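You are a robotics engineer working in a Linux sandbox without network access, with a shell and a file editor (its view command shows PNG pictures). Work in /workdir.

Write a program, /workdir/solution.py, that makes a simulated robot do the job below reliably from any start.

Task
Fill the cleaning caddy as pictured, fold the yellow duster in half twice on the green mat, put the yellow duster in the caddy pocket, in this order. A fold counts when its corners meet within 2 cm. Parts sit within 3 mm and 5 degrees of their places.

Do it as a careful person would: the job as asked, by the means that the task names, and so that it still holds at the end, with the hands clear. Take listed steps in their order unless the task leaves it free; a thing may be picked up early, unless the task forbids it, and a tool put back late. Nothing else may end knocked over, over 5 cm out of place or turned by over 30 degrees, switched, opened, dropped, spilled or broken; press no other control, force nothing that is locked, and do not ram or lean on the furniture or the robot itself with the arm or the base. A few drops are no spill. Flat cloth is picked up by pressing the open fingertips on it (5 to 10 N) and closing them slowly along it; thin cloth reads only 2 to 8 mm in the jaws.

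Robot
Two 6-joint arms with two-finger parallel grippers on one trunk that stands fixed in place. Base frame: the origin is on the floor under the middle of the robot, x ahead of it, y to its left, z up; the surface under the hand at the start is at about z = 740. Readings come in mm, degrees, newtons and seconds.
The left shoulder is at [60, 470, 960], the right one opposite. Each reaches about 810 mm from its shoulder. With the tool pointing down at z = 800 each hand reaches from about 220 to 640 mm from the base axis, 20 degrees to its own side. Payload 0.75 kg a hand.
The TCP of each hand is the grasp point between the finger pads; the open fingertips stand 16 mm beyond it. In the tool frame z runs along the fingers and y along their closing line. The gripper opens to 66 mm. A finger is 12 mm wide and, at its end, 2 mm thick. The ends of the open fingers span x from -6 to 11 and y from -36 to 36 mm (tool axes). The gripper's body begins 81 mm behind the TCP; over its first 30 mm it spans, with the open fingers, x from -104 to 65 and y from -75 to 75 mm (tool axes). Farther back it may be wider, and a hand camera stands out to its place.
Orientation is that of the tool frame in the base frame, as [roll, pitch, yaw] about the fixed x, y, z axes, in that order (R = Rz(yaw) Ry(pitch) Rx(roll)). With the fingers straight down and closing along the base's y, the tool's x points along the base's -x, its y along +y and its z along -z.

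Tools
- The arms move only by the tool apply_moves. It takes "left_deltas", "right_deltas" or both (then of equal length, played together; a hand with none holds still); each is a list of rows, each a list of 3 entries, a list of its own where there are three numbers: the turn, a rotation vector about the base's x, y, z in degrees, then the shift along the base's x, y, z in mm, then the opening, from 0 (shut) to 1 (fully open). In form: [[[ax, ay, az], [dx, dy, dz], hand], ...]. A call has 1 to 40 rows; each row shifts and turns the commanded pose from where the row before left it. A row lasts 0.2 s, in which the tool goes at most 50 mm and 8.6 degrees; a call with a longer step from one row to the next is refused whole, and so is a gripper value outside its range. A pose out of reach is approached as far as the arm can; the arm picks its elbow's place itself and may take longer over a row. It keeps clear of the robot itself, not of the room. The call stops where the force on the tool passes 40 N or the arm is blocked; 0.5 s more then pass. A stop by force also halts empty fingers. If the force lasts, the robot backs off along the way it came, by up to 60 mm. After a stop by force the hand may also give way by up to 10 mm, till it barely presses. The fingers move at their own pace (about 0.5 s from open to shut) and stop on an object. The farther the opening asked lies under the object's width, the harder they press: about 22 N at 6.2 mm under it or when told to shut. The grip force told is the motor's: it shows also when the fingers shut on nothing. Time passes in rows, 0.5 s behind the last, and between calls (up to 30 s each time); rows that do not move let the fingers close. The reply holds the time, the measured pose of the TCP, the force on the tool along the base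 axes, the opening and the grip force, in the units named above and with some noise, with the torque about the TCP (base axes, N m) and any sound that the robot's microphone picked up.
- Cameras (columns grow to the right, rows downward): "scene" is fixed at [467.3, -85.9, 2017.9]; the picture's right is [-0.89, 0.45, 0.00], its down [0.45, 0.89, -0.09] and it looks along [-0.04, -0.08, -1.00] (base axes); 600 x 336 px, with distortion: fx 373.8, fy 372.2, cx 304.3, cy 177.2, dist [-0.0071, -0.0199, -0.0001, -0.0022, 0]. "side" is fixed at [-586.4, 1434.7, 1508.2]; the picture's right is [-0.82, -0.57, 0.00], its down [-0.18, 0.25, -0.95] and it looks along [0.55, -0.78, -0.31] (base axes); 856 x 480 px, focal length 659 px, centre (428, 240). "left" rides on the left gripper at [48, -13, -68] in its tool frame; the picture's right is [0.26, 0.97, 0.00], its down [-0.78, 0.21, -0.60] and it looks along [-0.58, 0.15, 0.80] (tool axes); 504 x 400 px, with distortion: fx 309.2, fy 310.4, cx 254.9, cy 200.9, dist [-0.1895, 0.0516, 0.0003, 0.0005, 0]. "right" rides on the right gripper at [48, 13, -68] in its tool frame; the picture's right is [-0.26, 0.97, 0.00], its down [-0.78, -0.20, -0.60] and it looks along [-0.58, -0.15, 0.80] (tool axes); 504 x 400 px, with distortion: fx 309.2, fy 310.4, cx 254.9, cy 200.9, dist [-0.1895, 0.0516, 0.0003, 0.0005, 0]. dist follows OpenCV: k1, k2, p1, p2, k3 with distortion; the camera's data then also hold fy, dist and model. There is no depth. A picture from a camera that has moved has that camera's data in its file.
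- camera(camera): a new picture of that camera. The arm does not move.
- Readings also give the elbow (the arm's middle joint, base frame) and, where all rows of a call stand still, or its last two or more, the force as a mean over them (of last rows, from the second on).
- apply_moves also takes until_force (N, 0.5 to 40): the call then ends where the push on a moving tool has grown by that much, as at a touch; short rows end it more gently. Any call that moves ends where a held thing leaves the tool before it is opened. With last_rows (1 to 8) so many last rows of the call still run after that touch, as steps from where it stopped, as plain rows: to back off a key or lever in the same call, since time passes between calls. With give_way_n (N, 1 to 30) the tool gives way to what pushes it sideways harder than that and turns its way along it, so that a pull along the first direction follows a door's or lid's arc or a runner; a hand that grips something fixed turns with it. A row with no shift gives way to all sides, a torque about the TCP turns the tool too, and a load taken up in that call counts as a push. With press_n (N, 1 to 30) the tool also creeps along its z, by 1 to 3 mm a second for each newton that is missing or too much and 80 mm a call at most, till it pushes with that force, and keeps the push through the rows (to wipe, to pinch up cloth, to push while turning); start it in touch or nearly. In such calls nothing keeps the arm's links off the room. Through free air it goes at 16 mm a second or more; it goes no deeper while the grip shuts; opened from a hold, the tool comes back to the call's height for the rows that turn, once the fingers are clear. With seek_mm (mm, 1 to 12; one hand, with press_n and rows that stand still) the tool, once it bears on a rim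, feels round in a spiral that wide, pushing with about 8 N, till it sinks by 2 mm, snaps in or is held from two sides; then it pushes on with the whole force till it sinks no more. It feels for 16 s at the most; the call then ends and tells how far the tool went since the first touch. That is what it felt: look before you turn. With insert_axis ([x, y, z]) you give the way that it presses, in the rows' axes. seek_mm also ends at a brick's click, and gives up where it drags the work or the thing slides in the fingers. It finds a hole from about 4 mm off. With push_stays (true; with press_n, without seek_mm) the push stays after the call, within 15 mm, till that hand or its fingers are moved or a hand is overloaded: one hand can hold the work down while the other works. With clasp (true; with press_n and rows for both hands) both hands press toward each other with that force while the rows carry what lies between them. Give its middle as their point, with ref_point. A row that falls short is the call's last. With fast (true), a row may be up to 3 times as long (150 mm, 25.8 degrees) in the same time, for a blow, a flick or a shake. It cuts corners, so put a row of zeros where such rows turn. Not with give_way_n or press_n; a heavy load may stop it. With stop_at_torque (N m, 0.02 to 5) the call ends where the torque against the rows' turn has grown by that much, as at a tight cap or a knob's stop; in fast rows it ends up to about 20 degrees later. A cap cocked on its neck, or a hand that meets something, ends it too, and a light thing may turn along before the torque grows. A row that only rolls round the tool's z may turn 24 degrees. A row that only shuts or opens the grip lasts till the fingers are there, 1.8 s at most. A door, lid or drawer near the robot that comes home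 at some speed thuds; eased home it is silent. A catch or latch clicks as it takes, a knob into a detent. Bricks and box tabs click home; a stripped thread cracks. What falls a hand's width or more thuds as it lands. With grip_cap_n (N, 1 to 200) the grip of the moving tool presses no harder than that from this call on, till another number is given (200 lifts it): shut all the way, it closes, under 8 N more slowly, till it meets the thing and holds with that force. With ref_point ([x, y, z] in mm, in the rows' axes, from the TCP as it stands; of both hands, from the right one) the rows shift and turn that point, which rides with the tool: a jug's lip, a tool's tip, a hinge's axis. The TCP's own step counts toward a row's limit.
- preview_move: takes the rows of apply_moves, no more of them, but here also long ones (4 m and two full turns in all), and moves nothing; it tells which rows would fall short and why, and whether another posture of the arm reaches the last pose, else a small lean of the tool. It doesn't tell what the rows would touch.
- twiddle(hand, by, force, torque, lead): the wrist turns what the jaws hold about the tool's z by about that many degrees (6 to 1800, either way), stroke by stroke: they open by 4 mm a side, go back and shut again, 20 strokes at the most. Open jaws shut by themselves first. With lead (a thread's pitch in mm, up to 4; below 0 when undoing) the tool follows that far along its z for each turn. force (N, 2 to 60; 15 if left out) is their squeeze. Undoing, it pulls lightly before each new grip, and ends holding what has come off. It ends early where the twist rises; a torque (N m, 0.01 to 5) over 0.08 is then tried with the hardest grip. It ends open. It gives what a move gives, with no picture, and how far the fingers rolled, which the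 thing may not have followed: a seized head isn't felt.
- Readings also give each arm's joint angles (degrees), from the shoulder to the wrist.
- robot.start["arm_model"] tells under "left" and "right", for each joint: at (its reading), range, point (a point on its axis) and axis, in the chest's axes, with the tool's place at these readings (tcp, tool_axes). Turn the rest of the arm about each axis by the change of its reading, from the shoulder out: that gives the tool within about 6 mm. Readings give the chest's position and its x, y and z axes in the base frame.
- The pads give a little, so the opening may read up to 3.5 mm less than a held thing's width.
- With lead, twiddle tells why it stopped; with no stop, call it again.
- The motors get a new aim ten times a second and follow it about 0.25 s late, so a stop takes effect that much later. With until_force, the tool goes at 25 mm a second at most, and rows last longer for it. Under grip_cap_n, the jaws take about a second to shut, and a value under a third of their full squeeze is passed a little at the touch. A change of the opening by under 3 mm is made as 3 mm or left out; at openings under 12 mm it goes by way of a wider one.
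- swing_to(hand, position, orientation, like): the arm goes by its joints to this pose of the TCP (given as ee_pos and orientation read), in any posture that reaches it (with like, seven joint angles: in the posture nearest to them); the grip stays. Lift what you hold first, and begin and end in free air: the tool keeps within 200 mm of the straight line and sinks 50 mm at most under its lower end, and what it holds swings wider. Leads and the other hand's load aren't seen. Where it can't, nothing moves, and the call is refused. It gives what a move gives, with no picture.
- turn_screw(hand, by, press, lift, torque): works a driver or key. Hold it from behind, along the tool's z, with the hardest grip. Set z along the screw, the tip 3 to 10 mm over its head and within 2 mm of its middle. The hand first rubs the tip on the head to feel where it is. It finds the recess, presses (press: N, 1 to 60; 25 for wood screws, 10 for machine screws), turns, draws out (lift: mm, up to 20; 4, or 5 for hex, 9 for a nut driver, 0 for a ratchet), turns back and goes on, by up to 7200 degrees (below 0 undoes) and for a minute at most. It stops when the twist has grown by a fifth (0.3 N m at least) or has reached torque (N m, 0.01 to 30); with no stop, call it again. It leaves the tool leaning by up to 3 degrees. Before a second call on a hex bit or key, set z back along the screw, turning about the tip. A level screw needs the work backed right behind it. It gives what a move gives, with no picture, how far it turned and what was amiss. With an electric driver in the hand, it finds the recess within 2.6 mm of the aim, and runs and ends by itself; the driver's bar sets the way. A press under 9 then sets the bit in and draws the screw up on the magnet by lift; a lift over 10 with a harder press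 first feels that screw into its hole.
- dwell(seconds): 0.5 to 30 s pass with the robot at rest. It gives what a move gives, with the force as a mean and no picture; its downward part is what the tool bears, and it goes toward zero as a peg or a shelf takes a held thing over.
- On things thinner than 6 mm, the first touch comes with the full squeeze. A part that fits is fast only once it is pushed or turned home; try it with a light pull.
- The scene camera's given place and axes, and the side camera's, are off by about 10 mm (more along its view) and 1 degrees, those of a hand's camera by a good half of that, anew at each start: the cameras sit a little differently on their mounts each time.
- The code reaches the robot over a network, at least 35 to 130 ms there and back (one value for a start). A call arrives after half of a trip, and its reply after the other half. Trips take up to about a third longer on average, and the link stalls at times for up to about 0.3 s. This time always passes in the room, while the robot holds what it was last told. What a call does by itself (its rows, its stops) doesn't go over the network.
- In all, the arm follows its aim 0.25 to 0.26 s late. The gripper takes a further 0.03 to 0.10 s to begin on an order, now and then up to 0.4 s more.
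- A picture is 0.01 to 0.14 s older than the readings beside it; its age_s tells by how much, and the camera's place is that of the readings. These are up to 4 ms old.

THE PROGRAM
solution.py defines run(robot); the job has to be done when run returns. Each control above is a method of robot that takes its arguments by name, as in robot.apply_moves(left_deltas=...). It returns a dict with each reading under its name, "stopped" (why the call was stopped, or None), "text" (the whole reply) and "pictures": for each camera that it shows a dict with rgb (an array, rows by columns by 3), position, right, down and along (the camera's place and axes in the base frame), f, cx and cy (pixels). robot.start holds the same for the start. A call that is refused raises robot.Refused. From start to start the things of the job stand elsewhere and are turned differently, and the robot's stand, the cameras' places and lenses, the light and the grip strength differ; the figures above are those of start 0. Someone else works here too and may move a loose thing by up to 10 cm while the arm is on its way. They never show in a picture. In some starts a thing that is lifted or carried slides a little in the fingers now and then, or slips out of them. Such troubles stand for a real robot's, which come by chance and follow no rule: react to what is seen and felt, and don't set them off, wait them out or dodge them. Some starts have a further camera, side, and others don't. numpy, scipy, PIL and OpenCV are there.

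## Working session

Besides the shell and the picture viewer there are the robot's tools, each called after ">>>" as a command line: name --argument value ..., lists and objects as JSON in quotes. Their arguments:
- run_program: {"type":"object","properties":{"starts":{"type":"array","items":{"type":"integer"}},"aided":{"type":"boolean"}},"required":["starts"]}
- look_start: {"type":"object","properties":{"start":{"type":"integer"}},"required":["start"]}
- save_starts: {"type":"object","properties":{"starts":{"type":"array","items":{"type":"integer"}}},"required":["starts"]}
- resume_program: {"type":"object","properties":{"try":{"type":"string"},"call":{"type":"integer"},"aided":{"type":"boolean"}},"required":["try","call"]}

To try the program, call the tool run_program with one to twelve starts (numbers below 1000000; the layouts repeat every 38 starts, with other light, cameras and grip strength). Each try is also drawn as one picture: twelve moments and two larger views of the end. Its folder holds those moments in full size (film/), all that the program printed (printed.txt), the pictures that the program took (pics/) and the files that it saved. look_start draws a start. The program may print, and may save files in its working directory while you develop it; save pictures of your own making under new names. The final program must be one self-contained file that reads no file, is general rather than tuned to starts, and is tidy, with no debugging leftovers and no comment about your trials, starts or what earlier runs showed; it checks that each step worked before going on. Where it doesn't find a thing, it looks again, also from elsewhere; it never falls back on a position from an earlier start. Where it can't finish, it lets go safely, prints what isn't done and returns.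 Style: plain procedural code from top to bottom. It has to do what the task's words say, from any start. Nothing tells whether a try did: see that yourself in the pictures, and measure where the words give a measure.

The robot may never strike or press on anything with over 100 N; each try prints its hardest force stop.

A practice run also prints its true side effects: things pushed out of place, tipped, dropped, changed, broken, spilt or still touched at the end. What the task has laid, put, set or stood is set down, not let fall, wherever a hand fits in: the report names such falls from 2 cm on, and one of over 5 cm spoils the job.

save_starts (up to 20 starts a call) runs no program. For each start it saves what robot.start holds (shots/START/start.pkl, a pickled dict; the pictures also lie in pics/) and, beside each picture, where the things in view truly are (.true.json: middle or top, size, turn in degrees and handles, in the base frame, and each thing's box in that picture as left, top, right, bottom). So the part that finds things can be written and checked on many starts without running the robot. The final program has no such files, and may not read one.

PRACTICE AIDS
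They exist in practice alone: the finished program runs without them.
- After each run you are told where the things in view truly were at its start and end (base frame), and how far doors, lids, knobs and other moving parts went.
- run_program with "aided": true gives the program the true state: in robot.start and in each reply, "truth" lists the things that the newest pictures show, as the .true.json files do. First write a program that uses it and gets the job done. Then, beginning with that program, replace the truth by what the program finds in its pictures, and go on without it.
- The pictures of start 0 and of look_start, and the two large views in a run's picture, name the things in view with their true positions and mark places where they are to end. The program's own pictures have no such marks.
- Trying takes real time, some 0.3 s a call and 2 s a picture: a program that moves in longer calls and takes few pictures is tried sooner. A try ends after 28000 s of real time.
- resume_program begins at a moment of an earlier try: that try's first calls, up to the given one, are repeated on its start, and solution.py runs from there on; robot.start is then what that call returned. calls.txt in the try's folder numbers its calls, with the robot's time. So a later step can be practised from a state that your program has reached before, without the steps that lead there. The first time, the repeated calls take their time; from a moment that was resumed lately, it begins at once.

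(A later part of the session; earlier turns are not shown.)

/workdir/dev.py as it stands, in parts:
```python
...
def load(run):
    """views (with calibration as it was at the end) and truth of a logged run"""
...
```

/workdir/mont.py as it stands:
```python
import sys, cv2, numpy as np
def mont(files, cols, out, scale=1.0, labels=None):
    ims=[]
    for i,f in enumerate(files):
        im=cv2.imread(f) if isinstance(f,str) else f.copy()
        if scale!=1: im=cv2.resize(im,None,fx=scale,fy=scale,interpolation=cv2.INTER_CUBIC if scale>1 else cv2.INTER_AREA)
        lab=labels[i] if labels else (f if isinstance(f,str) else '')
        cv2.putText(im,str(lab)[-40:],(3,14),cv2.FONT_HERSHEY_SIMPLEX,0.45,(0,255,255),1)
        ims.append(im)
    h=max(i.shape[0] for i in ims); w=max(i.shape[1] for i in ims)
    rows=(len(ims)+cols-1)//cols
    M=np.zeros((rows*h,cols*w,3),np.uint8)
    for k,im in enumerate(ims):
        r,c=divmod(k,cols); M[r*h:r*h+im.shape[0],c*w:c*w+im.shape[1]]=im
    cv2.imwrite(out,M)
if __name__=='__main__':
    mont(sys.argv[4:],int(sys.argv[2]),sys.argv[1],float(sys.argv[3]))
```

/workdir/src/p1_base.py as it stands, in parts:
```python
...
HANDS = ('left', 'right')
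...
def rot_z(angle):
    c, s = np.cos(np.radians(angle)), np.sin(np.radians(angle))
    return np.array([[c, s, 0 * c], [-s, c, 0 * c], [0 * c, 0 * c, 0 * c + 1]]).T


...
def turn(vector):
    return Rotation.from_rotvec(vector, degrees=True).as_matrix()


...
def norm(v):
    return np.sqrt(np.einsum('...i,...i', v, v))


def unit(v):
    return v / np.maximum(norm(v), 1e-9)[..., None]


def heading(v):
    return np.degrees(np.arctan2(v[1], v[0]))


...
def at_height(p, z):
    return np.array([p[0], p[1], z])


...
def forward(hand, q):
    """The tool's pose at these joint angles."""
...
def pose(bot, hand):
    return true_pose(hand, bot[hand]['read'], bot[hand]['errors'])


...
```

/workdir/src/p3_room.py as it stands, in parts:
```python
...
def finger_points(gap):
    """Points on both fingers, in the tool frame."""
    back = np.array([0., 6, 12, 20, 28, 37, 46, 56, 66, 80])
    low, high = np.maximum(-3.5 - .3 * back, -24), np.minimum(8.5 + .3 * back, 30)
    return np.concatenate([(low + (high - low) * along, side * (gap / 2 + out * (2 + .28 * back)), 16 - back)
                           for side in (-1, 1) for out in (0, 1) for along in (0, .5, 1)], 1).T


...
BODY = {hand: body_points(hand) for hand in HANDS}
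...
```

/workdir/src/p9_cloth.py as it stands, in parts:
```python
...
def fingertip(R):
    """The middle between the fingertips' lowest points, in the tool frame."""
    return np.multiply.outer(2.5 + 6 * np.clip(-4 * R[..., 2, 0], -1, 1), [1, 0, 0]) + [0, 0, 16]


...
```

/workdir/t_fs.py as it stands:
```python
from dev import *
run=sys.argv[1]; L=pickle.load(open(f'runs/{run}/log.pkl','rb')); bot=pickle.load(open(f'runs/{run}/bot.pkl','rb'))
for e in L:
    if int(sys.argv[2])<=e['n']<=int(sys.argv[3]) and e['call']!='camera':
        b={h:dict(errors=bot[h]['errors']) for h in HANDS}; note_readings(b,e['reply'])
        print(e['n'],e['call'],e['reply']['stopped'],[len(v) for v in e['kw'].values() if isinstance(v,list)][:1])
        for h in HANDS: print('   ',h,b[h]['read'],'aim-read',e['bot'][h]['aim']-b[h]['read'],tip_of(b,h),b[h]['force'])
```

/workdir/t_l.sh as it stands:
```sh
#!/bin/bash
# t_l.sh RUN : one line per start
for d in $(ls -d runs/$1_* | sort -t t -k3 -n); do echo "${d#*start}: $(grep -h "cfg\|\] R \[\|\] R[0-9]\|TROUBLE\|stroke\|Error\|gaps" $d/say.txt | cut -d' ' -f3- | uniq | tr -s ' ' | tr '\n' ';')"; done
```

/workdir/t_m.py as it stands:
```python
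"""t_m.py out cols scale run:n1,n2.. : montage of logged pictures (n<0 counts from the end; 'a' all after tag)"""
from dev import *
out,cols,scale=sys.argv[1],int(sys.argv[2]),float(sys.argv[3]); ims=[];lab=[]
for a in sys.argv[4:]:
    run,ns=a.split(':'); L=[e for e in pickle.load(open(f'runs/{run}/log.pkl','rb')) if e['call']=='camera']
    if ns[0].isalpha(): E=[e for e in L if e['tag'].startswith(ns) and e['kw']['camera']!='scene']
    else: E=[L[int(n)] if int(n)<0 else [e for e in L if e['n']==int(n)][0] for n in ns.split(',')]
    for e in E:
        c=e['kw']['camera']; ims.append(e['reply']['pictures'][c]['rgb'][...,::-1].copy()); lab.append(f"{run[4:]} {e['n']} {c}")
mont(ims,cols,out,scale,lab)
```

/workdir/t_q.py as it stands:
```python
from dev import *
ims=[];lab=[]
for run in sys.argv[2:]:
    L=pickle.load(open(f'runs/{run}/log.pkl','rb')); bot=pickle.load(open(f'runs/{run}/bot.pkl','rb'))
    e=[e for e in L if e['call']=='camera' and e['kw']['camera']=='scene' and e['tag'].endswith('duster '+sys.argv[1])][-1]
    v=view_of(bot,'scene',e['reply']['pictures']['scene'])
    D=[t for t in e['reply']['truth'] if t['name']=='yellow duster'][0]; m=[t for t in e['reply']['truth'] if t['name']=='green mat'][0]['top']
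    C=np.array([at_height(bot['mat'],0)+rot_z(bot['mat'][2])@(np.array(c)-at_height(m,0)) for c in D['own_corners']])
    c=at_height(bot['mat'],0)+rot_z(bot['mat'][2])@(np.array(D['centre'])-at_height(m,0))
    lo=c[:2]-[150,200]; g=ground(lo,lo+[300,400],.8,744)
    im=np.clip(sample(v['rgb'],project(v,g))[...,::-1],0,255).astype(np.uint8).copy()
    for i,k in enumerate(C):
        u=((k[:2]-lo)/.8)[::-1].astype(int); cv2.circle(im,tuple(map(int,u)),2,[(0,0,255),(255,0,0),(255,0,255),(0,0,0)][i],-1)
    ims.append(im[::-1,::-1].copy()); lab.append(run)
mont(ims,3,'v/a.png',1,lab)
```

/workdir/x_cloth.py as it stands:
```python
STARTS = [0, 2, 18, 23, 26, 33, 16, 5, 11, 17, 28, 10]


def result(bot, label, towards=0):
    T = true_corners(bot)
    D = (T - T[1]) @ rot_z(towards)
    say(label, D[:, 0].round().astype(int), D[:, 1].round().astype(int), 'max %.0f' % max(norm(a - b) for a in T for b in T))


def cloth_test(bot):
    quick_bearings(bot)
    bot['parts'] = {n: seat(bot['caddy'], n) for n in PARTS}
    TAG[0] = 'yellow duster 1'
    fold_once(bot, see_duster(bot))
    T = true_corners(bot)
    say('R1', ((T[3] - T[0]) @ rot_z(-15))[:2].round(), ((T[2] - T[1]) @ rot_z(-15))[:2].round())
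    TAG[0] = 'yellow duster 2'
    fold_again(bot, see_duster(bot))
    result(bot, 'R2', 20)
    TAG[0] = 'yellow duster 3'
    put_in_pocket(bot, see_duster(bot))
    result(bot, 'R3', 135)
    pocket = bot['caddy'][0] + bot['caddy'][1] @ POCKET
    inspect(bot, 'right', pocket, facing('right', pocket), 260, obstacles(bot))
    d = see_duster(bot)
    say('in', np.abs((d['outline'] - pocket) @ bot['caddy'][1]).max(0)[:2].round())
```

```bash
cd /workdir && cat >> dev.py <<'EOF'
def tip_of(bot, hand):
    p, R = pose(bot, hand)
    return p + R @ fingertip(R)
EOF
python3 t_fs.py 046_start162 485 490; python3 t_fs.py 046_start175 506 511;  python3 t_fs.py 046_start158 476 480; sed -n 484,491p runs/046_start162/calls.txt | cut -c1-400
```

```text
485 apply_moves None [17]
    left [ 71.05  48.85  75.29 -31.81  53.01  82.27] aim-read [-0.01 -0.58  0.25 -0.12 -0.59  0.47] [305.1  -25.18 745.06] [-1.3  2.8  5.5]
    right [50.85 56.34 56.36  4.01 66.82 60.35] aim-read [-0.1  -0.53 -0.8  -0.17  0.42 -0.18] [409.87 -35.78 742.72] [4.9 6.6 5.1]
486 apply_moves None [36]
    left [ 70.6   33.08  78.7  -22.54  54.8   58.81] aim-read [ -4.93   0.13  -3.31  40.56  -2.33 -70.72] [291.04 -38.13 869.13] [  3. -10.  -2.]
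    right [51.69 38.26 65.65  2.86 79.18 77.  ] aim-read [ -2.9  -23.03  34.3    8.47  -3.5   42.54] [376.32 -70.82 868.94] [ 7.   9.1 -2.2]
487 swing_to None [3]
    left [ 70.6   32.95  78.9  -22.5   54.64  58.8 ] aim-read [ 0.01 -1.02 -0.66 -0.04  0.17  0.01] [290.74 -37.85 869.26] [ 0.1  0.  -1.2]
    right [51.69 38.17 65.82  2.86 79.1  77.  ] aim-read [ -2.91 -22.93  34.13   8.47  -3.42  42.54] [376.02 -71.12 868.94] [ 6.6  8.1 -1.4]
488 swing_to None [3]
    left [ 70.6   32.97  78.87 -22.49  54.66  58.8 ] aim-read [ 0.   -1.03 -0.62 -0.05  0.15  0.01] [290.74 -37.95 869.26] [ 0.1  1.2 -0.5]
    right [51.71 38.22 65.89  2.95 79.01 76.79] aim-read [-0.01 -1.23 -0.52 -0.09  0.1   0.21] [375.63 -70.94 868.13] [ 0.1  1.5 -0.8]
489 apply_moves None [20]
    left [ 69.76  30.58  81.92 -13.86  48.29  41.75] aim-read [ -4.09   2.63  -6.53  31.89   4.18 -53.66] [275.52 -49.01 875.69] [ 3.3 -8.5 -1.5]
    right [51.8  32.94 74.14  3.03 78.8  88.  ] aim-read [ -3.01 -17.71  25.81   8.3   -3.12  31.54] [353.93 -96.3  874.6 ] [ 6.6  6.6 -0.8]
490 swing_to None [3]
    left [ 69.74  30.52  81.98 -13.75  48.22  41.66] aim-read [ 0.02  0.06 -0.06 -0.11  0.07  0.09] [275.43 -49.03 875.93] [ 1.2 -5.  -2.9]
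    right [51.79 32.88 74.25  3.12 78.86 87.86] aim-read [ 0.01 -1.05 -0.56 -0.09 -0.04  0.14] [353.33 -96.74 874.59] [-2.4 -3.5 -2.5]
506 apply_moves None [17]
    left [ 73.26  57.87  56.61 -27.59  59.34  78.74] aim-read [ 0.05 -0.49 -0.23  0.42  0.46  0.24] [306.57 -69.21 744.74] [ 1.3 -7.5  6.7]
    right [48.53 50.12 69.3  -1.33 62.56 54.86] aim-read [ 0.03 -0.47 -0.64  0.16  0.03 -0.12] [408.68 -78.06 744.07] [-2.4 -1.3  1.7]
507 apply_moves None [38]
    left [ 73.85  38.8   67.13 -15.79  53.87  49.04] aim-read [ -2.46   0.45  -3.05  31.98  -0.59 -54.13] [266.42 -88.65 874.71] [  3.3 -12.4  -0.6]
    right [50.6  27.83 83.17 -2.46 75.9  80.31] aim-read [ -1.25 -20.01  28.46   9.02  -2.03  37.28] [ 349.39 -125.56  875.44] [ 6.7  7.2 -1.7]
508 swing_to None [3]
    left [ 73.77  38.8   67.19 -15.39  53.6   48.65] aim-read [ 0.09 -1.23 -0.52 -0.4   0.28  0.38] [266.18 -89.2  874.37] [ 2.  -7.5  0. ]
    right [50.61 27.78 83.23 -2.45 75.89 80.33] aim-read [ -1.26 -19.96  28.41   9.02  -2.02  37.27] [ 349.19 -125.66  875.54] [ 6.2  6.8 -2.1]
509 swing_to None [3]
    left [ 73.76  38.78  67.23 -15.39  53.58  48.66] aim-read [ 0.09 -1.21 -0.56 -0.4   0.3   0.38] [266.18 -89.1  874.37] [ 2.  -7.1  0.7]
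    right [50.61 27.78 83.22 -2.45 75.9  80.33] aim-read [ 0.   -1.04 -0.44 -0.   -0.01  0.  ] [ 349.19 -125.66  875.64] [ 0.3  0.8 -1.3]
510 apply_moves None [19]
    left [ 73.76  38.78  67.23 -15.39  53.58  48.66] aim-read [ -2.37   0.48  -3.15  31.58  -0.3  -53.75] [266.18 -89.1  874.37] [ 1.5 -6.9  0.4]
    right [50.66 27.68 84.06 -2.52 75.57 81.23] aim-read [ -1.31 -19.85  27.58   9.09  -1.71  36.37] [ 346.9  -128.12  872.5 ] [ 6.3  7.2 -1.9]
511 swing_to None [3]
    left [ 73.76  38.76  67.28 -15.39  53.55  48.66] aim-read [ 0.    0.01 -0.05  0.    0.03 -0.01] [266.18 -89.   874.27] [ 1.5 -7.  -0.8]
    right [50.66 27.69 84.08 -2.52 75.54 81.23] aim-read [ 0.   -1.05 -0.47  0.    0.04 -0.  ] [ 346.9  -128.12  872.3 ] [ 0.8  0.9 -0.3]
476 apply_moves None [17]
    left [ 73.08  47.73  78.21 -35.09  45.9   92.39] aim-read [-0.07 -0.46 -0.33  0.25  0.1   0.5 ] [304.29 -20.2  743.98] [-0.7  1.9  5.8]
    right [50.01 57.73 53.25  4.63 69.32 56.43] aim-read [-0.07 -0.59 -0.64 -0.09 -0.06 -0.  ] [406.97 -29.03 743.02] [-5.2 -5.1  1.4]
477 apply_moves None [37]
    left [67.71 29.48 83.6  20.71 39.96 -8.37] aim-read [-0.32 -0.25 -0.95  0.86  0.21 -0.86] [229.84 -70.32 883.1 ] [-2.9  6.6  0.1]
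    right [ 49.55  16.79  99.57  12.35  76.22 118.02] aim-read [-0.38 -1.45 -0.07  0.07  0.03  0.36] [ 264.31 -164.7   884.67] [ 5.3  5.4 -0.7]
478 apply_moves None [37]
    left [ 42.72  54.95  65.72  41.69  50.6  -43.03] aim-read [-0.18 -0.29 -0.95  0.01  0.38  0.22] [414.45  -4.2  752.93] [-6.5  4.9  2.5]
    right [ 41.    54.06  58.6    6.61  71.99 111.67] aim-read [ 0.18 -1.92 -0.33 -0.24 -0.35  0.51] [448.37 -99.89 754.76] [ 9.2  8.2 -2.3]
479 apply_moves None [2]
    left [ 42.56  54.99  65.6   41.67  50.83 -42.99] aim-read [-0.02 -0.34 -0.84  0.04  0.16  0.18] [415.41  -3.2  753.08] [-7.   4.7  2.6]
    right [ 41.    53.92  58.94   6.59  71.7  111.76] aim-read [ 0.18 -1.78 -0.66 -0.21 -0.05  0.43] [ 448.19 -100.17  754.46] [ 1.9  2.  -3.2]
480 apply_moves None [9]
    left [ 41.39  49.11  62.77  37.34  58.17 -36.84] aim-read [-0.4  -1.97 -1.43  0.31  0.57  0.02] [427.14   2.46 821.23] [ 1.  -0.7 -4.3]
    right [ 40.42  51.89  48.69   6.53  83.92 111.53] aim-read [-0.18 -2.09 -0.78 -0.21  0.15  0.04] [461.58 -94.14 825.71] [ 0.4  1.2 -4.1]
484 999.4 s camera
485 1010.0 s apply_moves
486 1014.1 s apply_moves
487 1015.0 s swing_to
488 1015.8 s swing_to
489 1017.2 s apply_moves
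490 1018.2 s swing_to
491 1019.4 s apply_moves
```

```bash
cd /workdir && cat > t_room.py <<'EOF'
from dev import *
def cloud(h,p,R): return p+np.concatenate([finger_points(3),BODY[h]])@R.T
for run in sorted(glob.glob('runs/046_*')):
    L=pickle.load(open(f'{run}/log.pkl','rb'))
    for i,e in enumerate(L):
        if e['tag']=='yellow duster 2' and e['call']=='apply_moves' and len(e['kw'])==2 and len(e['kw']['left_deltas'])>30 and e['kw']['left_deltas'][5][2]==0:
            P={}
            for h in HANDS:
                prev=L[i-1]['bot'][h]['aim']; p,R=forward(h,prev); P[h]=[]
                for spin,shift,_ in e['kw'][h+'_deltas']:
                    p=p+shift; R=turn(spin)@R; P[h].append((p,R))
            d=[];w=[]
            for a,b in zip(P['left'],P['right']):
                A,B=cloud('left',*a),cloud('right',*b); dd,j=cKDTree(A).query(B); d.append(dd.min()); k=dd.argmin()
                w.append(((A[j[k]]-a[0])@a[1],(B[k]-b[0])@b[1]))
            k=np.argmin(d)
            print(run[-3:],e['n'],'%.1fs'%(e['clock']-L[i-1]['clock']),np.round(d[::2]).astype(int),w[k][0].round(),w[k][1].round())
            break
EOF
python3 t_room.py
```

```text
152 419 7.9s [34 33 33 32 30 29 24 19 13 10  8  9 11 15 16 20 21 22] [-104.    8.  -88.] [  30.    0. -140.]
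154 506 7.9s [31 31 29 29 31 31 29 27 24 24 26 28 27 31 34 36 38 39] [-104.  -24.  -88.] [  30.   -0. -140.]
155 537 8.2s [38 36 34 34 33 32 31 25 18 14 12 14 16 16 17 19 20 20 20] [-104.    8.  -88.] [  30.   -0. -140.]
157 470 8.0s [21 20 20 19 19 16 14 14  9  9 10  9 12 14 16 18 20 21] [-104.   24. -105.] [  30.   32. -140.]
158 477 8.1s [26 26 26 29 29 29 25 25 24 20 18 20 15 17 18 20 21 22 22] [-68.   8. -88.] [ 66.  -1. -89.]
162 486 4.1s [17 17 16 17 16 16 13 13  8  7  9 10  2  4  7 10 11 10] [-68.  -8. -88.] [ 65.  -1. -89.]
163 460 8.2s [30 30 29 27 27 26 23 21 15 12 13 14 18 20 22 24 25 27 27] [-104.  -24.  -88.] [  30.  -32. -140.]
168 581 7.5s [45 43 41 39 42 41 39 35 31 30 35 37 37 40 42 44 45] [-104.  -24.  -88.] [  30.   -0. -140.]
169 469 7.9s [50 50 50 50 52 50 47 44 37 34 31 31 22 22 22 22 22 22] [-68.  24. -88.] [ 66.  13. -89.]
170 464 4.4s [27 27 29 24 23 23 21 15 11 11  9  8  8 10 12 14 15 17 17] [-104.    8.  -88.] [  30.   -0. -140.]
173 451 7.9s [29 29 30 28 28 26 21 18 10  6  7  7 12 14 17 19 20 21] [-104.    8.  -88.] [  30.   -0. -140.]
175 507 4.8s [26 25 22 19 18 17 16 11  7  6  7  6  4  8 10 12 14 15 16] [-104.    8.  -88.] [  30.   -0. -140.]
```

```bash
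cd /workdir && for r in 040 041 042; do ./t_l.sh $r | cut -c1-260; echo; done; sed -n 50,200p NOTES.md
```

```text
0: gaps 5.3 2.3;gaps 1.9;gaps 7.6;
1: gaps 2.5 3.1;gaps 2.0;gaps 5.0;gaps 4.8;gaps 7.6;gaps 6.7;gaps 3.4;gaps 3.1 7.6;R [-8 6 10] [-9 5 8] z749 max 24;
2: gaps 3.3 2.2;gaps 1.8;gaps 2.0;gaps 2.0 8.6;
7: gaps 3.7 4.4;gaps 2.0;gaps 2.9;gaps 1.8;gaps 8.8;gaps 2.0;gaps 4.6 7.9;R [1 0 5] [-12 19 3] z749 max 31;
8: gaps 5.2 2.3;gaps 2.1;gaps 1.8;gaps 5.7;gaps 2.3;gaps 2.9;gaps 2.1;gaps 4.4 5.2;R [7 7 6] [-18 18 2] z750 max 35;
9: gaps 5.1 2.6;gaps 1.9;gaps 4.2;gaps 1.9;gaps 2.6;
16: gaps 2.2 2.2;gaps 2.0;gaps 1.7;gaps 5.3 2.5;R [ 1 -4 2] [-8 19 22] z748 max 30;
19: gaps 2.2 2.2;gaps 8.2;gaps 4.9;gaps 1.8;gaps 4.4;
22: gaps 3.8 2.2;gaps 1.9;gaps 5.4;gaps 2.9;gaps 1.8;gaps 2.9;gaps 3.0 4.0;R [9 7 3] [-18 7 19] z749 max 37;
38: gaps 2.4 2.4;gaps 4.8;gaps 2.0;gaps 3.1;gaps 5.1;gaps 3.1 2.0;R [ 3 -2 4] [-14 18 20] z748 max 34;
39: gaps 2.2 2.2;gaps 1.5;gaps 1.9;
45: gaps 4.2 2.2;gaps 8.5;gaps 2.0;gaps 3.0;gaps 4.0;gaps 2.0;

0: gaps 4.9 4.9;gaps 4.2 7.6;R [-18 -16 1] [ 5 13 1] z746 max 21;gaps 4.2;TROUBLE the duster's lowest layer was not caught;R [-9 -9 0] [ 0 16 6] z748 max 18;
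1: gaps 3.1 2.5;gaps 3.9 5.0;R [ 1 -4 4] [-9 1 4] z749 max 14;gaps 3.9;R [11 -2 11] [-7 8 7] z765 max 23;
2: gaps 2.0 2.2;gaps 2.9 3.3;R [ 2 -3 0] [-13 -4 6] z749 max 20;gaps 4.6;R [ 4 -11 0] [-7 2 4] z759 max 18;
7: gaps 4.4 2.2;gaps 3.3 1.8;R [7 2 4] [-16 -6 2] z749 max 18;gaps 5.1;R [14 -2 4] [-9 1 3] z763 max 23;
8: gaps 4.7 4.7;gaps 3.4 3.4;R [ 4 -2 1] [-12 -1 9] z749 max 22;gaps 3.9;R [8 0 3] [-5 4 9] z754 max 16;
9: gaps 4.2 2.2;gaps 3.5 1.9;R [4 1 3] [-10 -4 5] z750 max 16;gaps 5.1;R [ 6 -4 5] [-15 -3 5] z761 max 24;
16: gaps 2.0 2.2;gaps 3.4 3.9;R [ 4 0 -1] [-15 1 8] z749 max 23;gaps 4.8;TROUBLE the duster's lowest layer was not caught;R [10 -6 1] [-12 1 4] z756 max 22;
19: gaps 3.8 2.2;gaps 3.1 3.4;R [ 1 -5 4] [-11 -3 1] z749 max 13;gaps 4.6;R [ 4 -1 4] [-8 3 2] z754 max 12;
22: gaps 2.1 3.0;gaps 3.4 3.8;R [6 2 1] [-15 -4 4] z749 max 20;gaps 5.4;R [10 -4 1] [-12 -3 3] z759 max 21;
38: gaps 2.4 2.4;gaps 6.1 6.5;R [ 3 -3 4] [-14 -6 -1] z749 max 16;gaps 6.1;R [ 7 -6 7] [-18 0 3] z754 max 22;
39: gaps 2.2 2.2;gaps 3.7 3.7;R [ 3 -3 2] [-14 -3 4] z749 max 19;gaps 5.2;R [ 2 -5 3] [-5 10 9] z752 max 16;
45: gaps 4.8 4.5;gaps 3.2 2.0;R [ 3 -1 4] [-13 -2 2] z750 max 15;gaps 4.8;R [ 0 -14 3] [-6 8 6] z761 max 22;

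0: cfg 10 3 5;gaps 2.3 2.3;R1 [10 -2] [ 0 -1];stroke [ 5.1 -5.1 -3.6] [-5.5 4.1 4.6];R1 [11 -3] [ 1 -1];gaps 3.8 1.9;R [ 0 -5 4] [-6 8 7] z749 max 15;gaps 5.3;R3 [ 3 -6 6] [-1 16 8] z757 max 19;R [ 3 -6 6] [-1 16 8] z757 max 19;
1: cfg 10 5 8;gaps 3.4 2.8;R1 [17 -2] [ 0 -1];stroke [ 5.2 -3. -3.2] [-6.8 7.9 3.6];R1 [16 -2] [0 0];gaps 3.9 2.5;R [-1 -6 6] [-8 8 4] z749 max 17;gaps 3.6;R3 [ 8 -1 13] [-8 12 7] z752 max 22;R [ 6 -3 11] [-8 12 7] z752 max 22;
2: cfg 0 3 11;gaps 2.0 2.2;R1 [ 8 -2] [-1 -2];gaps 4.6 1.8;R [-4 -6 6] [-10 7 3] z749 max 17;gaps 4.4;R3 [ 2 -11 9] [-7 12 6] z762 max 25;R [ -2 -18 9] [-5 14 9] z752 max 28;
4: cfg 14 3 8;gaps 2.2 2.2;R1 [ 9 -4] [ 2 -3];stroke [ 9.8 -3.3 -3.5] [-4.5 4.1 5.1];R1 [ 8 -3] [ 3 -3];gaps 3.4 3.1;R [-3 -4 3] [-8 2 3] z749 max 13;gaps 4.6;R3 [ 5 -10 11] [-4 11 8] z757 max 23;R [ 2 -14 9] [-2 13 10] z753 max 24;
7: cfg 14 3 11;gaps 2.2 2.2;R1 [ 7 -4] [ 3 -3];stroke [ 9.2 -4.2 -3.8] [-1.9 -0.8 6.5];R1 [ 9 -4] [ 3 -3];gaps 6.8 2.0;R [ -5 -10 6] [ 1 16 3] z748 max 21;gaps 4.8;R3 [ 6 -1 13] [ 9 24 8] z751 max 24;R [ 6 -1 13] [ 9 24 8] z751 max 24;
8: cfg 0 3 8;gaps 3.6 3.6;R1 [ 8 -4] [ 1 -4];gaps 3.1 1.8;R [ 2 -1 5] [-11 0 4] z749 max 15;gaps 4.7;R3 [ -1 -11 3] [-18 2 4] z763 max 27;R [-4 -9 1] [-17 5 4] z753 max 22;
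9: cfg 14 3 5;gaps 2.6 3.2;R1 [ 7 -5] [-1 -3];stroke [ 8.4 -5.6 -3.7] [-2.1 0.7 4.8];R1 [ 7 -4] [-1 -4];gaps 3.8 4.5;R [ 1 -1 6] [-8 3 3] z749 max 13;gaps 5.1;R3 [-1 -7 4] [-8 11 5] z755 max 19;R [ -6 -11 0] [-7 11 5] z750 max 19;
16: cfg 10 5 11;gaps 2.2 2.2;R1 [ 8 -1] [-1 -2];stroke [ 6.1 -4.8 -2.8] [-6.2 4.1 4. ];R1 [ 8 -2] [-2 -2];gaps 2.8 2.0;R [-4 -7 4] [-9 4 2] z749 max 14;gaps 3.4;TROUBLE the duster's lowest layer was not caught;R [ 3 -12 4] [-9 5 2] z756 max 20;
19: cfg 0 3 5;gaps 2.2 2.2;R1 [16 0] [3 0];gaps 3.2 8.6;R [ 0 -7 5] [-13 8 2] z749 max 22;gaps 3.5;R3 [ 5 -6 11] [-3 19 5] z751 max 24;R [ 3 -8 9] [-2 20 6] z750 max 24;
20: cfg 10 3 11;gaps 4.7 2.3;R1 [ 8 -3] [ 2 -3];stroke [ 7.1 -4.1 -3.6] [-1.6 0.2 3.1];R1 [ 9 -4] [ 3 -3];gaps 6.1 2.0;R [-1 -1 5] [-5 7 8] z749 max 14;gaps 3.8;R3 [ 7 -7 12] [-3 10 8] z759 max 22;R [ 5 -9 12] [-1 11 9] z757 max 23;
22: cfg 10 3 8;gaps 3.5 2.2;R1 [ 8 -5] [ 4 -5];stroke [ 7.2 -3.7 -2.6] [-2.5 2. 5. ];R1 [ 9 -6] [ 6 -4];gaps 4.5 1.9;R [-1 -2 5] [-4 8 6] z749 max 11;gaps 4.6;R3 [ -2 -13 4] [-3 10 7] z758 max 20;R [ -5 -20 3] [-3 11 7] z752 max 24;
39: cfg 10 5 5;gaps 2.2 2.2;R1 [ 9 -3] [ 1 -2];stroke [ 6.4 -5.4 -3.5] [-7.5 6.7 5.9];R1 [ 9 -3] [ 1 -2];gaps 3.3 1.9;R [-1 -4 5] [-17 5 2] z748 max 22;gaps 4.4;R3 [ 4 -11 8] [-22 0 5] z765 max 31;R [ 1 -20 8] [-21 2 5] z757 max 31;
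```

```bash
cd /workdir && cat > t_set.py <<'EOF'
"""corner offsets after fold 2 (R2) and in the pocket (R3), in the packet frame: u towards the open end of fold 2, v towards the lip"""
from dev import *
import os
def data(run):
    f=f'{run}/corners.pkl'
    if os.path.exists(f): return pickle.load(open(f,'rb'))
    L=pickle.load(open(f'{run}/log.pkl','rb')); out={}; tag=''
    for e in L:
        D=[t for t in e['reply'].get('truth',[]) if t['name']=='yellow duster']
        if e['call']=='camera' and e['kw']['camera']=='scene' and D and e['tag'].startswith('yellow duster'):
            k=e['tag'][-1]
            if k=='3' or k not in out or k=='2':
                T=np.array(D[0]['own_corners'],float); 
                if k=='2' and '3' in out: continue
                if k=='2' and '2' in out and max(norm(a-b) for a in out['2'][0] for b in out['2'][0])<100: continue
                out[k]=(T,np.array(D[0]['centre'],float),e['n'])
    pickle.dump(out,open(f,'wb')); return out
def local(T,c):
    o=unit(at_height(T.mean(0)-c,0)); F=rot_z(heading(o)+45); D=(T-T.mean(0))@F*[1,-1,1]
    return D[[0,3,2,1]]
def worst(T): return max(norm(a-b) for a in T for b in T)
if __name__=='__main__':
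  for r in sys.argv[1:]:
    A={'2':[],'3':[]}
    for run in sorted(glob.glob(f'runs/{r}_*')):
        if not os.path.exists(run+'/log.pkl'): continue
        d=data(run)
        for k in A:
            if k in d and worst(d[k][0])<45: A[k].append(local(*d[k][:2]))
    for k in A:
        if A[k]:
            a=np.array(A[k]); w=np.sort([worst(x) for x in a]).round().astype(int)
            print(r,'R'+k,'u',a[...,0].mean(0).round(),a[...,0].std(0).round(),'v',a[...,1].mean(0).round(),a[...,1].std(0).round(),'z',a[...,2].mean(0).round(),w)
EOF
python3 t_set.py 035 037 038 039 041 042 043 046
```

```text
035 R2 u [-6.  0.  6.  0.] [2. 1. 0. 2.] v [ 6. -6. -0.  0.] [2. 1. 2. 2.] z [-2. -2.  0.  4.] [11 12 13 13 13 15 15 15 22]
035 R3 u [-6. -4.  7.  3.] [2. 3. 1. 2.] v [  6. -10.   0.   3.] [2. 2. 2. 1.] z [-5. -6.  4.  6.] [16 18 19 20 20 22 24 25 27]
037 R3 u [-11.   1.   9.   1.] [4. 2. 2. 3.] v [ 19.  -3. -10.  -5.] [3. 7. 3. 5.] z [-2. -1. -0.  4.] [29 29 34 42 42 43]
038 R2 u [-3.  1.  5. -3.] [9. 2. 4. 6.] v [ 1. -4.  2.  0.] [7. 8. 4. 4.] z [-2. -2. -0.  4.] [11 15 15 17 20 24 25 25 28 31]
038 R3 u [-2. -7.  6.  3.] [9. 6. 4. 9.] v [-5. -7.  7.  5.] [8. 7. 7. 6.] z [-3. -2.  0.  4.] [24 27 28 30 31 35 38 40]
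039 R2 u [-7.  0.  6.  1.] [1. 1. 1. 1.] v [ 6. -7.  1.  1.] [3. 2. 2. 1.] z [-2. -2.  0.  4.] [11 12 13 14 14 15 15 17 17 17 18 25]
039 R3 u [-5. -1.  7. -1.] [3. 3. 2. 3.] v [  6. -11.   3.   2.] [4. 3. 1. 4.] z [-4. -4.  3.  6.] [10 17 18 18 19 19 20 22 24 24 28 28]
041 R2 u [-6. -1.  6.  1.] [1. 1. 1. 1.] v [ 7. -3. -3. -2.] [5. 3. 4. 4.] z [-2. -1.  0.  3.] [13 14 15 16 16 18 19 20 20 21 22 23]
041 R3 u [-3. -2.  5. -1.] [3. 3. 2. 2.] v [10. -7. -2. -1.] [4. 3. 2. 3.] z [-5. -4.  4.  5.] [12 16 16 18 18 21 22 22 22 23 23 24]
042 R2 u [-7.  1.  6. -0.] [2. 1. 1. 1.] v [ 5. -7.  1.  1.] [2. 3. 2. 2.] z [-2. -2.  0.  4.] [11 13 13 14 14 15 15 17 17 21 22 22]
042 R3 u [-5. -1.  8. -2.] [3. 4. 3. 4.] v [  7. -13.   3.   3.] [3. 3. 2. 2.] z [-2. -2.  1.  4.] [19 19 20 22 22 23 24 24 24 24 28 31]
043 R3 u [-11.  -6.   5.  12.] [6. 3. 4. 1.] v [12. -7. -7.  2.] [0. 7. 3. 4.] z [-5. -6. -3. 13.] [32 45]
046 R2 u [-8. -2.  7.  3.] [3. 5. 1. 4.] v [ 9. -4. -2. -3.] [5. 6. 5. 5.] z [-2. -1. -0.  3.] [12 12 14 16 17 18 21 26 30 41]
046 R3 u [-6. -3.  7.  1.] [5. 5. 4. 6.] v [  7. -10.   1.   2.] [4. 3. 2. 3.] z [-4. -4.  3.  6.] [14 15 19 20 20 24 26 29 37]
```

```bash
cd /workdir && grep -l -i "bias" e*.py x_cloth.py runs/0[2-4]*_start*/solution.py | head -30; for f in e13 e14 e15 e16 e17 e18 e19 e21 e22 e23 e25 e26; do echo "--- $f"; grep -i "VARIANTS\b.*=\|^VAR\|^[A-Z]* = " $f.py | cut -c1-250; done; for r in 025 026 027 028 029 030 031 032 033 034; do echo $r $(cat runs/${r}_*/say.txt 2>/dev/null | grep "cfg" | cut -d' ' -f3- | sort -u | head -4 | tr '\n' ';'); done; python3 t_set.py 027 028 029 030 031 032 033 034
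```

```text
e14.py
e15.py
runs/020_start100/solution.py
runs/020_start101/solution.py
runs/020_start120/solution.py
runs/020_start138/solution.py
runs/020_start139/solution.py
runs/020_start24/solution.py
runs/020_start25/solution.py
runs/020_start44/solution.py
runs/020_start6/solution.py
runs/020_start62/solution.py
runs/020_start63/solution.py
runs/020_start82/solution.py
runs/021_start100/solution.py
runs/021_start101/solution.py
runs/021_start120/solution.py
runs/021_start138/solution.py
runs/021_start139/solution.py
runs/021_start24/solution.py
runs/021_start25/solution.py
runs/021_start44/solution.py
runs/021_start6/solution.py
runs/021_start62/solution.py
runs/021_start63/solution.py
runs/021_start82/solution.py
runs/022_start100/solution.py
runs/022_start101/solution.py
runs/022_start120/solution.py
runs/022_start138/solution.py
--- e13
--- e14
PROFILES = {'A': ((156, 143, 0), (133, 115, 0), (102, 95, .2), (15, 14, 1), (0, 11, 1)),
--- e15
--- e16
VARIANTS = [
--- e17
--- e18
--- e19
--- e21
STARTS = [1, 4, 14, 19, 20, 22, 7, 9, 13, 15, 16, 0]
RELEASES = [dict(h=9, end=25, shift=25, rise=8, open=50), dict(h=42, end=25, shift=25, rise=0, open=66), dict(h=62, end=30, shift=20, rise=0, open=66)]
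--- e22
STARTS = [1, 4, 19, 20, 22, 7, 9, 13, 15, 16, 0, 2]
VARIANTS = [dict(bite=46, out=10, start=-118), dict(bite=46, out=10, start=-150), dict(bite=58, out=8, start=-150), dict(bite=36, out=10, start=-150)]
--- e23
STARTS = [1, 4, 19, 20, 22, 7, 9, 13, 15, 16, 0, 2]
VARIANTS = [dict(side=1, h=42, end=25, shift=25, rise=0, open=66), dict(side=-1, h=10, end=25, shift=15, rise=0, open=66),
    CFG.update(VARIANTS[k % 3], lean=5)
--- e25
STARTS = [1, 0, 19, 8, 22, 7, 9, 38, 39, 16, 45, 2]
VARIANTS = [(30, 41, 6.5), (30, 41, 4.), (30, 30, 6.5), (40, 41, 6.5), (30, 30, 4.), (22, 41, 4.)]
--- e26
STARTS = [1, 4, 19, 20, 22, 7, 9, 13, 15, 16, 0, 2]
VARIANTS = [dict(bite=16, out=12, mode=1), dict(bite=26, out=12, mode=1), dict(bite=38, out=10, mode=1), dict(bite=20, out=20, mode=0)]
025
026
027
028 cfg 0 0 0;cfg 0 4 4;cfg 3 0 8;cfg 3 4 0;
029
030
031
032 cfg 0 40;cfg 0 50;cfg 1 40;cfg 1 50;
033 cfg 15 (28, 10, 5);cfg 15 (36, 10, 6);cfg 15 (36, 10, 9);cfg 15 (45, 10, 6);
034 cfg [30] [46, 0];cfg [30] [46, 11];cfg [30] [54, 5];cfg [37] [46, 0];
027 R3 u [ 9.  0. -8. -1.] [2. 4. 4. 2.] v [  7.   4.   0. -11.] [1. 1. 1. 1.] z [ 2. -0. -0. -1.] [18 20 21 22 24]
028 R3 u [ 2. -5.  1.  2.] [ 9.  9.  9. 10.] v [ 2.  5.  2. -8.] [6. 3. 2. 9.] z [ 2.  0. -1. -2.] [18 20 21 25 30 31 31 44]
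032 R3 u [-8.  1.  6.  2.] [2. 1. 1. 1.] v [ 9. -6. -4.  2.] [4. 5. 5. 4.] z [-2. -1. -0.  4.] [17 18 19 22 26 27 28]
033 R3 u [-7.  0.  6.  1.] [1. 1. 1. 1.] v [ 8. -3. -4. -1.] [3. 2. 3. 3.] z [-2. -2.  0.  4.] [12 12 14 15 16 17 18 19 20 23 24 25]
034 R3 u [-9. -3.  7.  4.] [2. 3. 1. 1.] v [ 4. -9.  1.  3.] [4. 3. 1. 2.] z [-4. -4.  3.  6.] [16 16 20 22 22 26 30]
```

```bash
cd /workdir && grep -n -i "bias" e14.py e15.py | head; tail -30 runs/028_start7/solution.py 2>/dev/null || ls runs | grep 028; python3 t_q.py 2 046_start154 046_start155 046_start158 046_start152 046_start168 046_start173
```

```text
e14.py:21:    C = first_fold(bot, bias=1.5)
e15.py:14:    bias1, bias2, inset = (0, 3, 6)[k % 3], (0, 4)[k % 2], (0, 4, 8)[k // 2 % 3]
e15.py:15:    say('cfg', bias1, bias2, inset)
e15.py:16:    C = first_fold(bot, bias=bias1)
e15.py:18:    near = edge_point(bot, (C[0] + C[1]) / 2 + bias2 * v, u, 5)
028_start100
028_start101
028_start139
028_start24
028_start25
028_start44
028_start6
028_start62
028_start63
```

View /workdir/v/a.png

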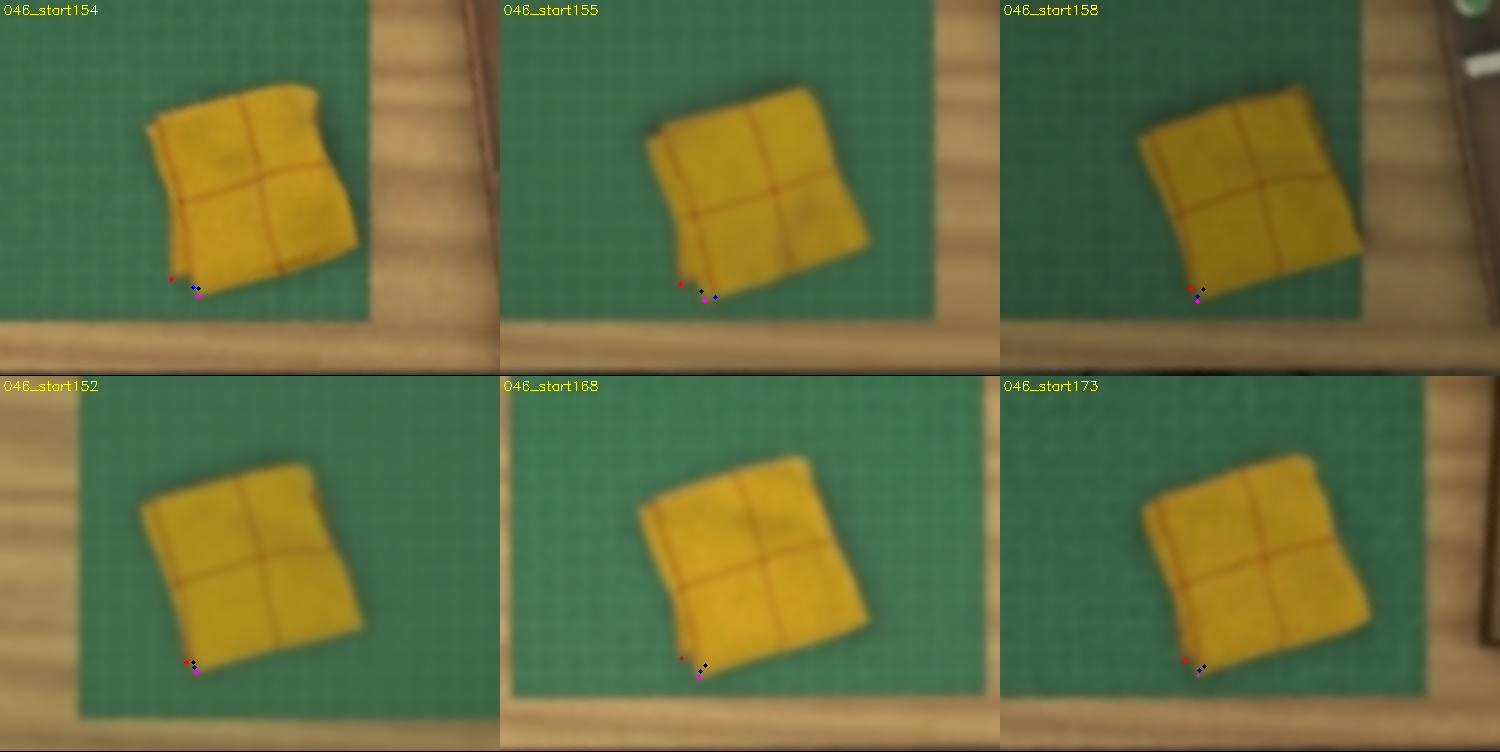

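```bash
cd /workdir && cat e15.py; for d in runs/028_*; do cut -d' ' -f3- $d/say.txt | head -4 | cut -c1-150 | tr '\n' ';'; echo; done; python3 t_set.py 044 045
```

```text
def plan2(bot, points, across, leans):
    centre = (points['left'] + points['right']) / 2
    end, t = np.array([380, -55, MAT_TOP]), -135
    ways = {}
    for h, p in points.items():
        e = end + rot_z(t - across) @ at_height(p - centre, 0)
        ways[h] = [(p, across, 0, 0), (p + 125 * UP, across, 0, 30)]
        ways[h] += [(a, b, c, 30 if i < 4 else 5) for lean in leans for i, (a, b, c, _) in enumerate(draping(e, t, lean))]
    return plan_stations(bot, ways, 40)


def experiment(bot):
    k = STARTS.index(START)
    bias1, bias2, inset = (0, 3, 6)[k % 3], (0, 4)[k % 2], (0, 4, 8)[k // 2 % 3]
    say('cfg', bias1, bias2, inset)
    C = first_fold(bot, bias=bias1)
    u, v = axes_of(C)
    near = edge_point(bot, (C[0] + C[1]) / 2 + bias2 * v, u, 5)
    points = {'left': near, 'right': edge_point(bot, near + 130 * u, -u, inset)}
    say('lip %.0f' % (((C[0] + C[1]) / 2 - points['left']) @ u + 5), 'skew %.0f' % ((C[2] + C[3] - C[0] - C[1]) @ v / 2))
    u = np.cross(v, UP)
    points['right'] = edge_point(bot, near + 130 * u, -u, inset)
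    points['left'][2], points['right'][2] = MAT_TOP + 2, MAT_TOP + 4
    leans = (33, 10, 25) if k % 4 < 2 else (25, 10, 33)
    cost, plan = plan2(bot, points, heading(-v), leans)
    say('plan2 %.1f' % cost, *[plan[h][-1, 4:] for h in HANDS], 'apart %.0f' % room_between(plan['left'], plan['right']))
    pinch(bot, {h: pose_at(plan[h][0]) for h in HANDS}, 40)
    say('gaps', *[bot[h]['gap'] for h in HANDS])
    lead(bot, plan, slice(3), 9)
    first = 2
    say('H', (true_corners(bot)[:, 2] - 742).round())
    for k in leans:
        last = first + 6
        lead(bot, plan, slice(first, last), 7)
        T = true_corners(bot)
        say('D', k, (T[:, 0] - T[0, 0])[1:].round(), (T[:, 1] - T[0, 1])[1:].round(), '%.0f' % max(norm(a - b) for a in T for b in T))
        if k != leans[-1]:
            up = {h: np.array([plan[h][last - 1], plan[h][last] + [-60, 0, 0, 0, 0, 0, 0], plan[h][last]]) for h in HANDS}
            lead(bot, up, slice(None), 12)
        first = last
    release(bot, HANDS, np.array([-1., 0, 0]))
    T = true_corners(bot)
    say('R %.0f' % max(norm(a - b) for a in T for b in T), TRUTH['yellow duster']['top_z'])
    TAG[0] = 'yellow duster 3'
    C = observe(bot, MAT_TOP + 8)
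    inspect(bot, 'right', C.mean(0), facing('right', C.mean(0)), 250, obstacles(bot))
cfg 3 0 8;seen [306.  27.] [ 331. -246.] [ 608. -226.] [583.  47.];plan1 4.4 [-5.  6.  0.] [ 25.   0. 180.];gaps 3.1 2.7;
cfg 6 0 4;seen [305. 128.] [ 314. -144.] [ 588. -140.] [579. 133.];plan1 4.0 [5. 6. 0.] [ 25.   0. 180.];gaps 3.0 5.0;
cfg 0 4 4;seen [304. 129.] [ 312. -144.] [ 588. -140.] [580. 133.];plan1 4.1 [5. 6. 0.] [ 25.   0. 180.];gaps 2.5 2.2;
cfg 6 0 4;seen [306.  26.] [ 332. -246.] [ 606. -224.] [582.  46.];plan1 4.4 [-5.  6.  0.] [ 25.   0. 180.];gaps 1.8 2.2;
cfg 0 0 0;seen [304. 129.] [ 313. -146.] [ 590. -142.] [582. 132.];plan1 4.1 [5. 6. 0.] [ 25.   0. 180.];gaps 2.2 2.2;
cfg 6 4 8;seen [301. 162.] [ 304. -112.] [ 581. -113.] [579. 160.];plan1 4.0 [5. 6. 0.] [ 25.   0. 180.];gaps 4.7 2.8;
cfg 3 0 8;seen [304. 163.] [ 306. -112.] [ 583. -114.] [581. 160.];plan1 4.0 [5. 6. 0.] [ 25.   0. 180.];gaps 3.8 2.6;
cfg 0 4 4;seen [308.  26.] [ 333. -245.] [ 606. -224.] [583.  46.];plan1 4.4 [-5.  6.  0.] [ 25.   0. 180.];gaps 2.1 2.2;
cfg 3 4 0;seen [307. 128.] [ 314. -145.] [ 589. -141.] [581. 132.];plan1 4.1 [5. 6. 0.] [ 25.   0. 180.];gaps 3.5 3.7;
044 R2 u [ 5. -3. -2. -0.] [3. 2. 3. 2.] v [  5.   4.   3. -11.] [1. 1. 1. 1.] z [ 2.  0. -1. -1.] [14 16 16 16 16 17 18 18 18 18 19 23]
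044 R3 u [ 6. -6. -3.  3.] [3. 3. 3. 3.] v [  5.   1.   3. -10.] [2. 3. 2. 2.] z [ 7. -0. -3. -3.] [16 17 18 19 20 22 22 22 23 23 25 26]
045 R2 u [ 4. -3. -2. -0.] [2. 3. 2. 2.] v [  4.   4.   3. -12.] [1. 1. 2. 1.] z [ 2.  1. -2. -2.] [14 16 16 17 17 17 17 18 18 19 19 26]
045 R3 u [ 8. -4. -1. -2.] [2. 4. 3. 4.] v [  4.   3.   6. -13.] [2. 2. 2. 3.] z [ 8. -1. -5. -3.] [18 19 19 20 20 20 27 31 31 31 33]
```

```bash
cd /workdir && for d in runs/028_*; do cut -d' ' -f3- $d/say.txt | grep -v "^seen\|^plan\|anchor" | cut -c1-110 | tr -s ' ' | tr '\n' ';'; echo; done; grep -A28 "^def first_fold" runs/028_start6/solution.py | tail -30; cat x_cloth.py | head -5
```

```text
cfg 3 0 8;gaps 3.1 2.7;H1 [18. 16. 14. 17.];RESULT [10. -3.] [ 2. -0.];lip 7 skew -6;gaps 3.6 1.9;H [18. 22. 15. 16.];D 25 [-8. 10. 3.] [-15. -17. -5.] 20;D 10 [-9. 5. 2.] [-14. -16. -4.] 17;D 33 [-6. 8. 2.] [-13. -15. -4.] 17;R 18 772.0;
cfg 6 0 4;gaps 3.0 5.0;H1 [36. 20. 14. 21.];RESULT [ -6. -11.] [ -2. -12.];lip 16 skew -7;gaps 2.0 6.9;H [17. 11. 12. 17.];D 25 [-14. -15. -8.] [-9. 9. 1.] 18;D 10 [-7. -9. -1.] [-7. 11. 4.] 18;D 33 [19. 4. 13.] [-8. 11. 2.] 24;R 25 777.0;
cfg 0 4 4;gaps 2.5 2.2;H1 [14. 20. 14. 15.];RESULT [ 7. -3.] [ 4. -2.];lip 8 skew -7;gaps 3.9 4.8;H [10. 8. 8. 12.];D 25 [-13. -9. 1.] [ 7. 8. -8.] 21;D 10 [-8. -7. 4.] [ 9. 9. -8.] 21;D 33 [13. 5. 16.] [ 9. 7. -9.] 20;R 20 765.0;
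cfg 6 0 4;gaps 1.8 2.2;H1 [29. 19. 14. 3.];RESULT [-22. -13.] [ 1. -15.];lip 11 skew -5;gaps 2.0 1.8;H [17. 23. 12. 21.];D 33 [-51. -33. -47.] [-5. 22. 33.] 58;D 10 [-67. -41. -52.] [ 0. 31. 40.] 67;D 25 [-34. -39. -50.] [-1. 33. 41.] 65;R 65 774.0;
cfg 0 0 0;gaps 2.2 2.2;H1 [14. 20. 14. 16.];RESULT [ 8. -2.] [ 1. -2.];lip 7 skew -6;gaps 6.2 8.6;H [15. 18. 10. 13.];D 33 [ 2. 16. 6.] [-22. -21. -7.] 26;D 10 [ 6. 17. 5.] [-31. -32. -8.] 36;D 25 [ 6. 16. 6.] [-26. -26. -7.] 31;R 31 764.0;
cfg 6 4 8;gaps 4.7 2.8;H1 [28. 16. 12. 4.];RESULT [-20. -14.] [ 1. -13.];lip 11 skew -3;pinch stopped stopped in row 13 (right hand): the held thing left the tool; the commanded pose is now the meas;gaps 2.2 1.9;H [17. 15. 12. 16.];D 33 [-15. 0. -11.] [-16. 0. 11.] 27;D 10 [-22. -7. -10.] [-17. 5. 12.] 31;D 25 [-21. -7. -5.] [-15. 7. 10.] 30;R 30 771.0;
cfg 3 0 8;gaps 3.8 2.6;H1 [13. 18. 14. 17.];RESULT [ 8. -3.] [ 1. -2.];lip 8 skew -6;gaps 3.2 1.7;H [18. 20. 12. 16.];D 33 [-4. 16. 9.] [-16. -16. -8.] 23;D 10 [-13. 3. 7.] [-12. -13. -9.] 20;D 25 [-13. 4. 7.] [-12. -11. -10.] 20;R 21 773.0;
cfg 0 4 4;gaps 2.1 2.2;H1 [15. 20. 14. 17.];RESULT [ 8. -3.] [ 4. -2.];lip 9 skew -5;pinch stopped stopped in row 11 (right hand): the held thing left the tool; the commanded pose is now the meas;gaps 2.8 8.0;H [19. 23. 12. 17.];D 33 [-24. -6. 4.] [ 1. 5. -2.] 28;D 10 [-27. -10. 3.] [ 0. 3. -2.] 30;D 25 [-27. -9. 4.] [ 0. 4. -2.] 31;R 31 772.0;
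cfg 3 4 0;gaps 3.5 3.7;H1 [14. 18. 14. 16.];RESULT [ 7. -4.] [ 4. -2.];lip 9 skew -5;gaps 3.2 4.4;H [22. 19. 13. 21.];D 33 [-19. -6. 7.] [-2. 5. -8.] 27;D 10 [-32. -19. 5.] [ 3. 11. -10.] 39;D 25 [-37. -21. 3.] [ 8. 16. -9.] 44;R 44 784.0;
def first_fold(bot, inset=9, gap=40, bias=0):
    quick_bearings(bot)
    bot['parts'] = {n: seat(bot['caddy'], n) for n in PARTS}
    TAG[0] = 'yellow duster 1'
    C = observe(bot, CLOTH_TOP)
    u, v = axes_of(C)
    points = {h: C.mean(0) - SENSE[h] * v * (DUSTER_HALF - inset) - bias * u for h in HANDS}
    mat = bot['mat']
    middle = np.array([max(385, mat[0] - 75), np.clip(-70, mat[1] - 35, mat[1] + 45), MAT_TOP])
    cost, plan = plan_stations(bot, folding(points, heading(u), middle, -15), gap)
    say('plan1 %.1f' % cost, *[plan[h][-1, 4:] for h in HANDS])
    if DRY:
        return middle
    pinch(bot, {h: pose_at(plan[h][0]) for h in HANDS}, gap)
    say('gaps', *[bot[h]['gap'] for h in HANDS])
    lead(bot, plan, slice(3), 9)
    say('H1', (true_corners(bot)[:, 2] - 742).round())
    lead(bot, plan, slice(2, None), 7)
    release(bot, HANDS, rot_z(-15)[:, 0])
    T = true_corners(bot)
    say('RESULT', ((T[3] - T[0]) @ rot_z(-15))[:2].round(), ((T[2] - T[1]) @ rot_z(-15))[:2].round())
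    TAG[0] = 'yellow duster 2'
    return observe(bot, MAT_TOP + 3)


def edge_point(bot, near, inward, inset):
    """The point so far inside the outline, on the line through a point near its edge."""
    beside = bot['outline'][np.abs((bot['outline'] - near) @ np.cross(UP, inward)) < 6]
    return near + inward * (np.min((beside - near) @ inward) + inset)
STARTS = [0, 2, 18, 23, 26, 33, 16, 5, 11, 17, 28, 10]


def result(bot, label, towards=0):
    T = true_corners(bot)
```

```bash
cd /workdir && python3 -c "import mujoco" 2>&1 | tail -1; python3 t_m.py v/a.png 3 1 046_start168:593 046_start169:483 046_start157:483 046_start158:491 046_start152:431 046_start155:548
```

```text
(no output)
```

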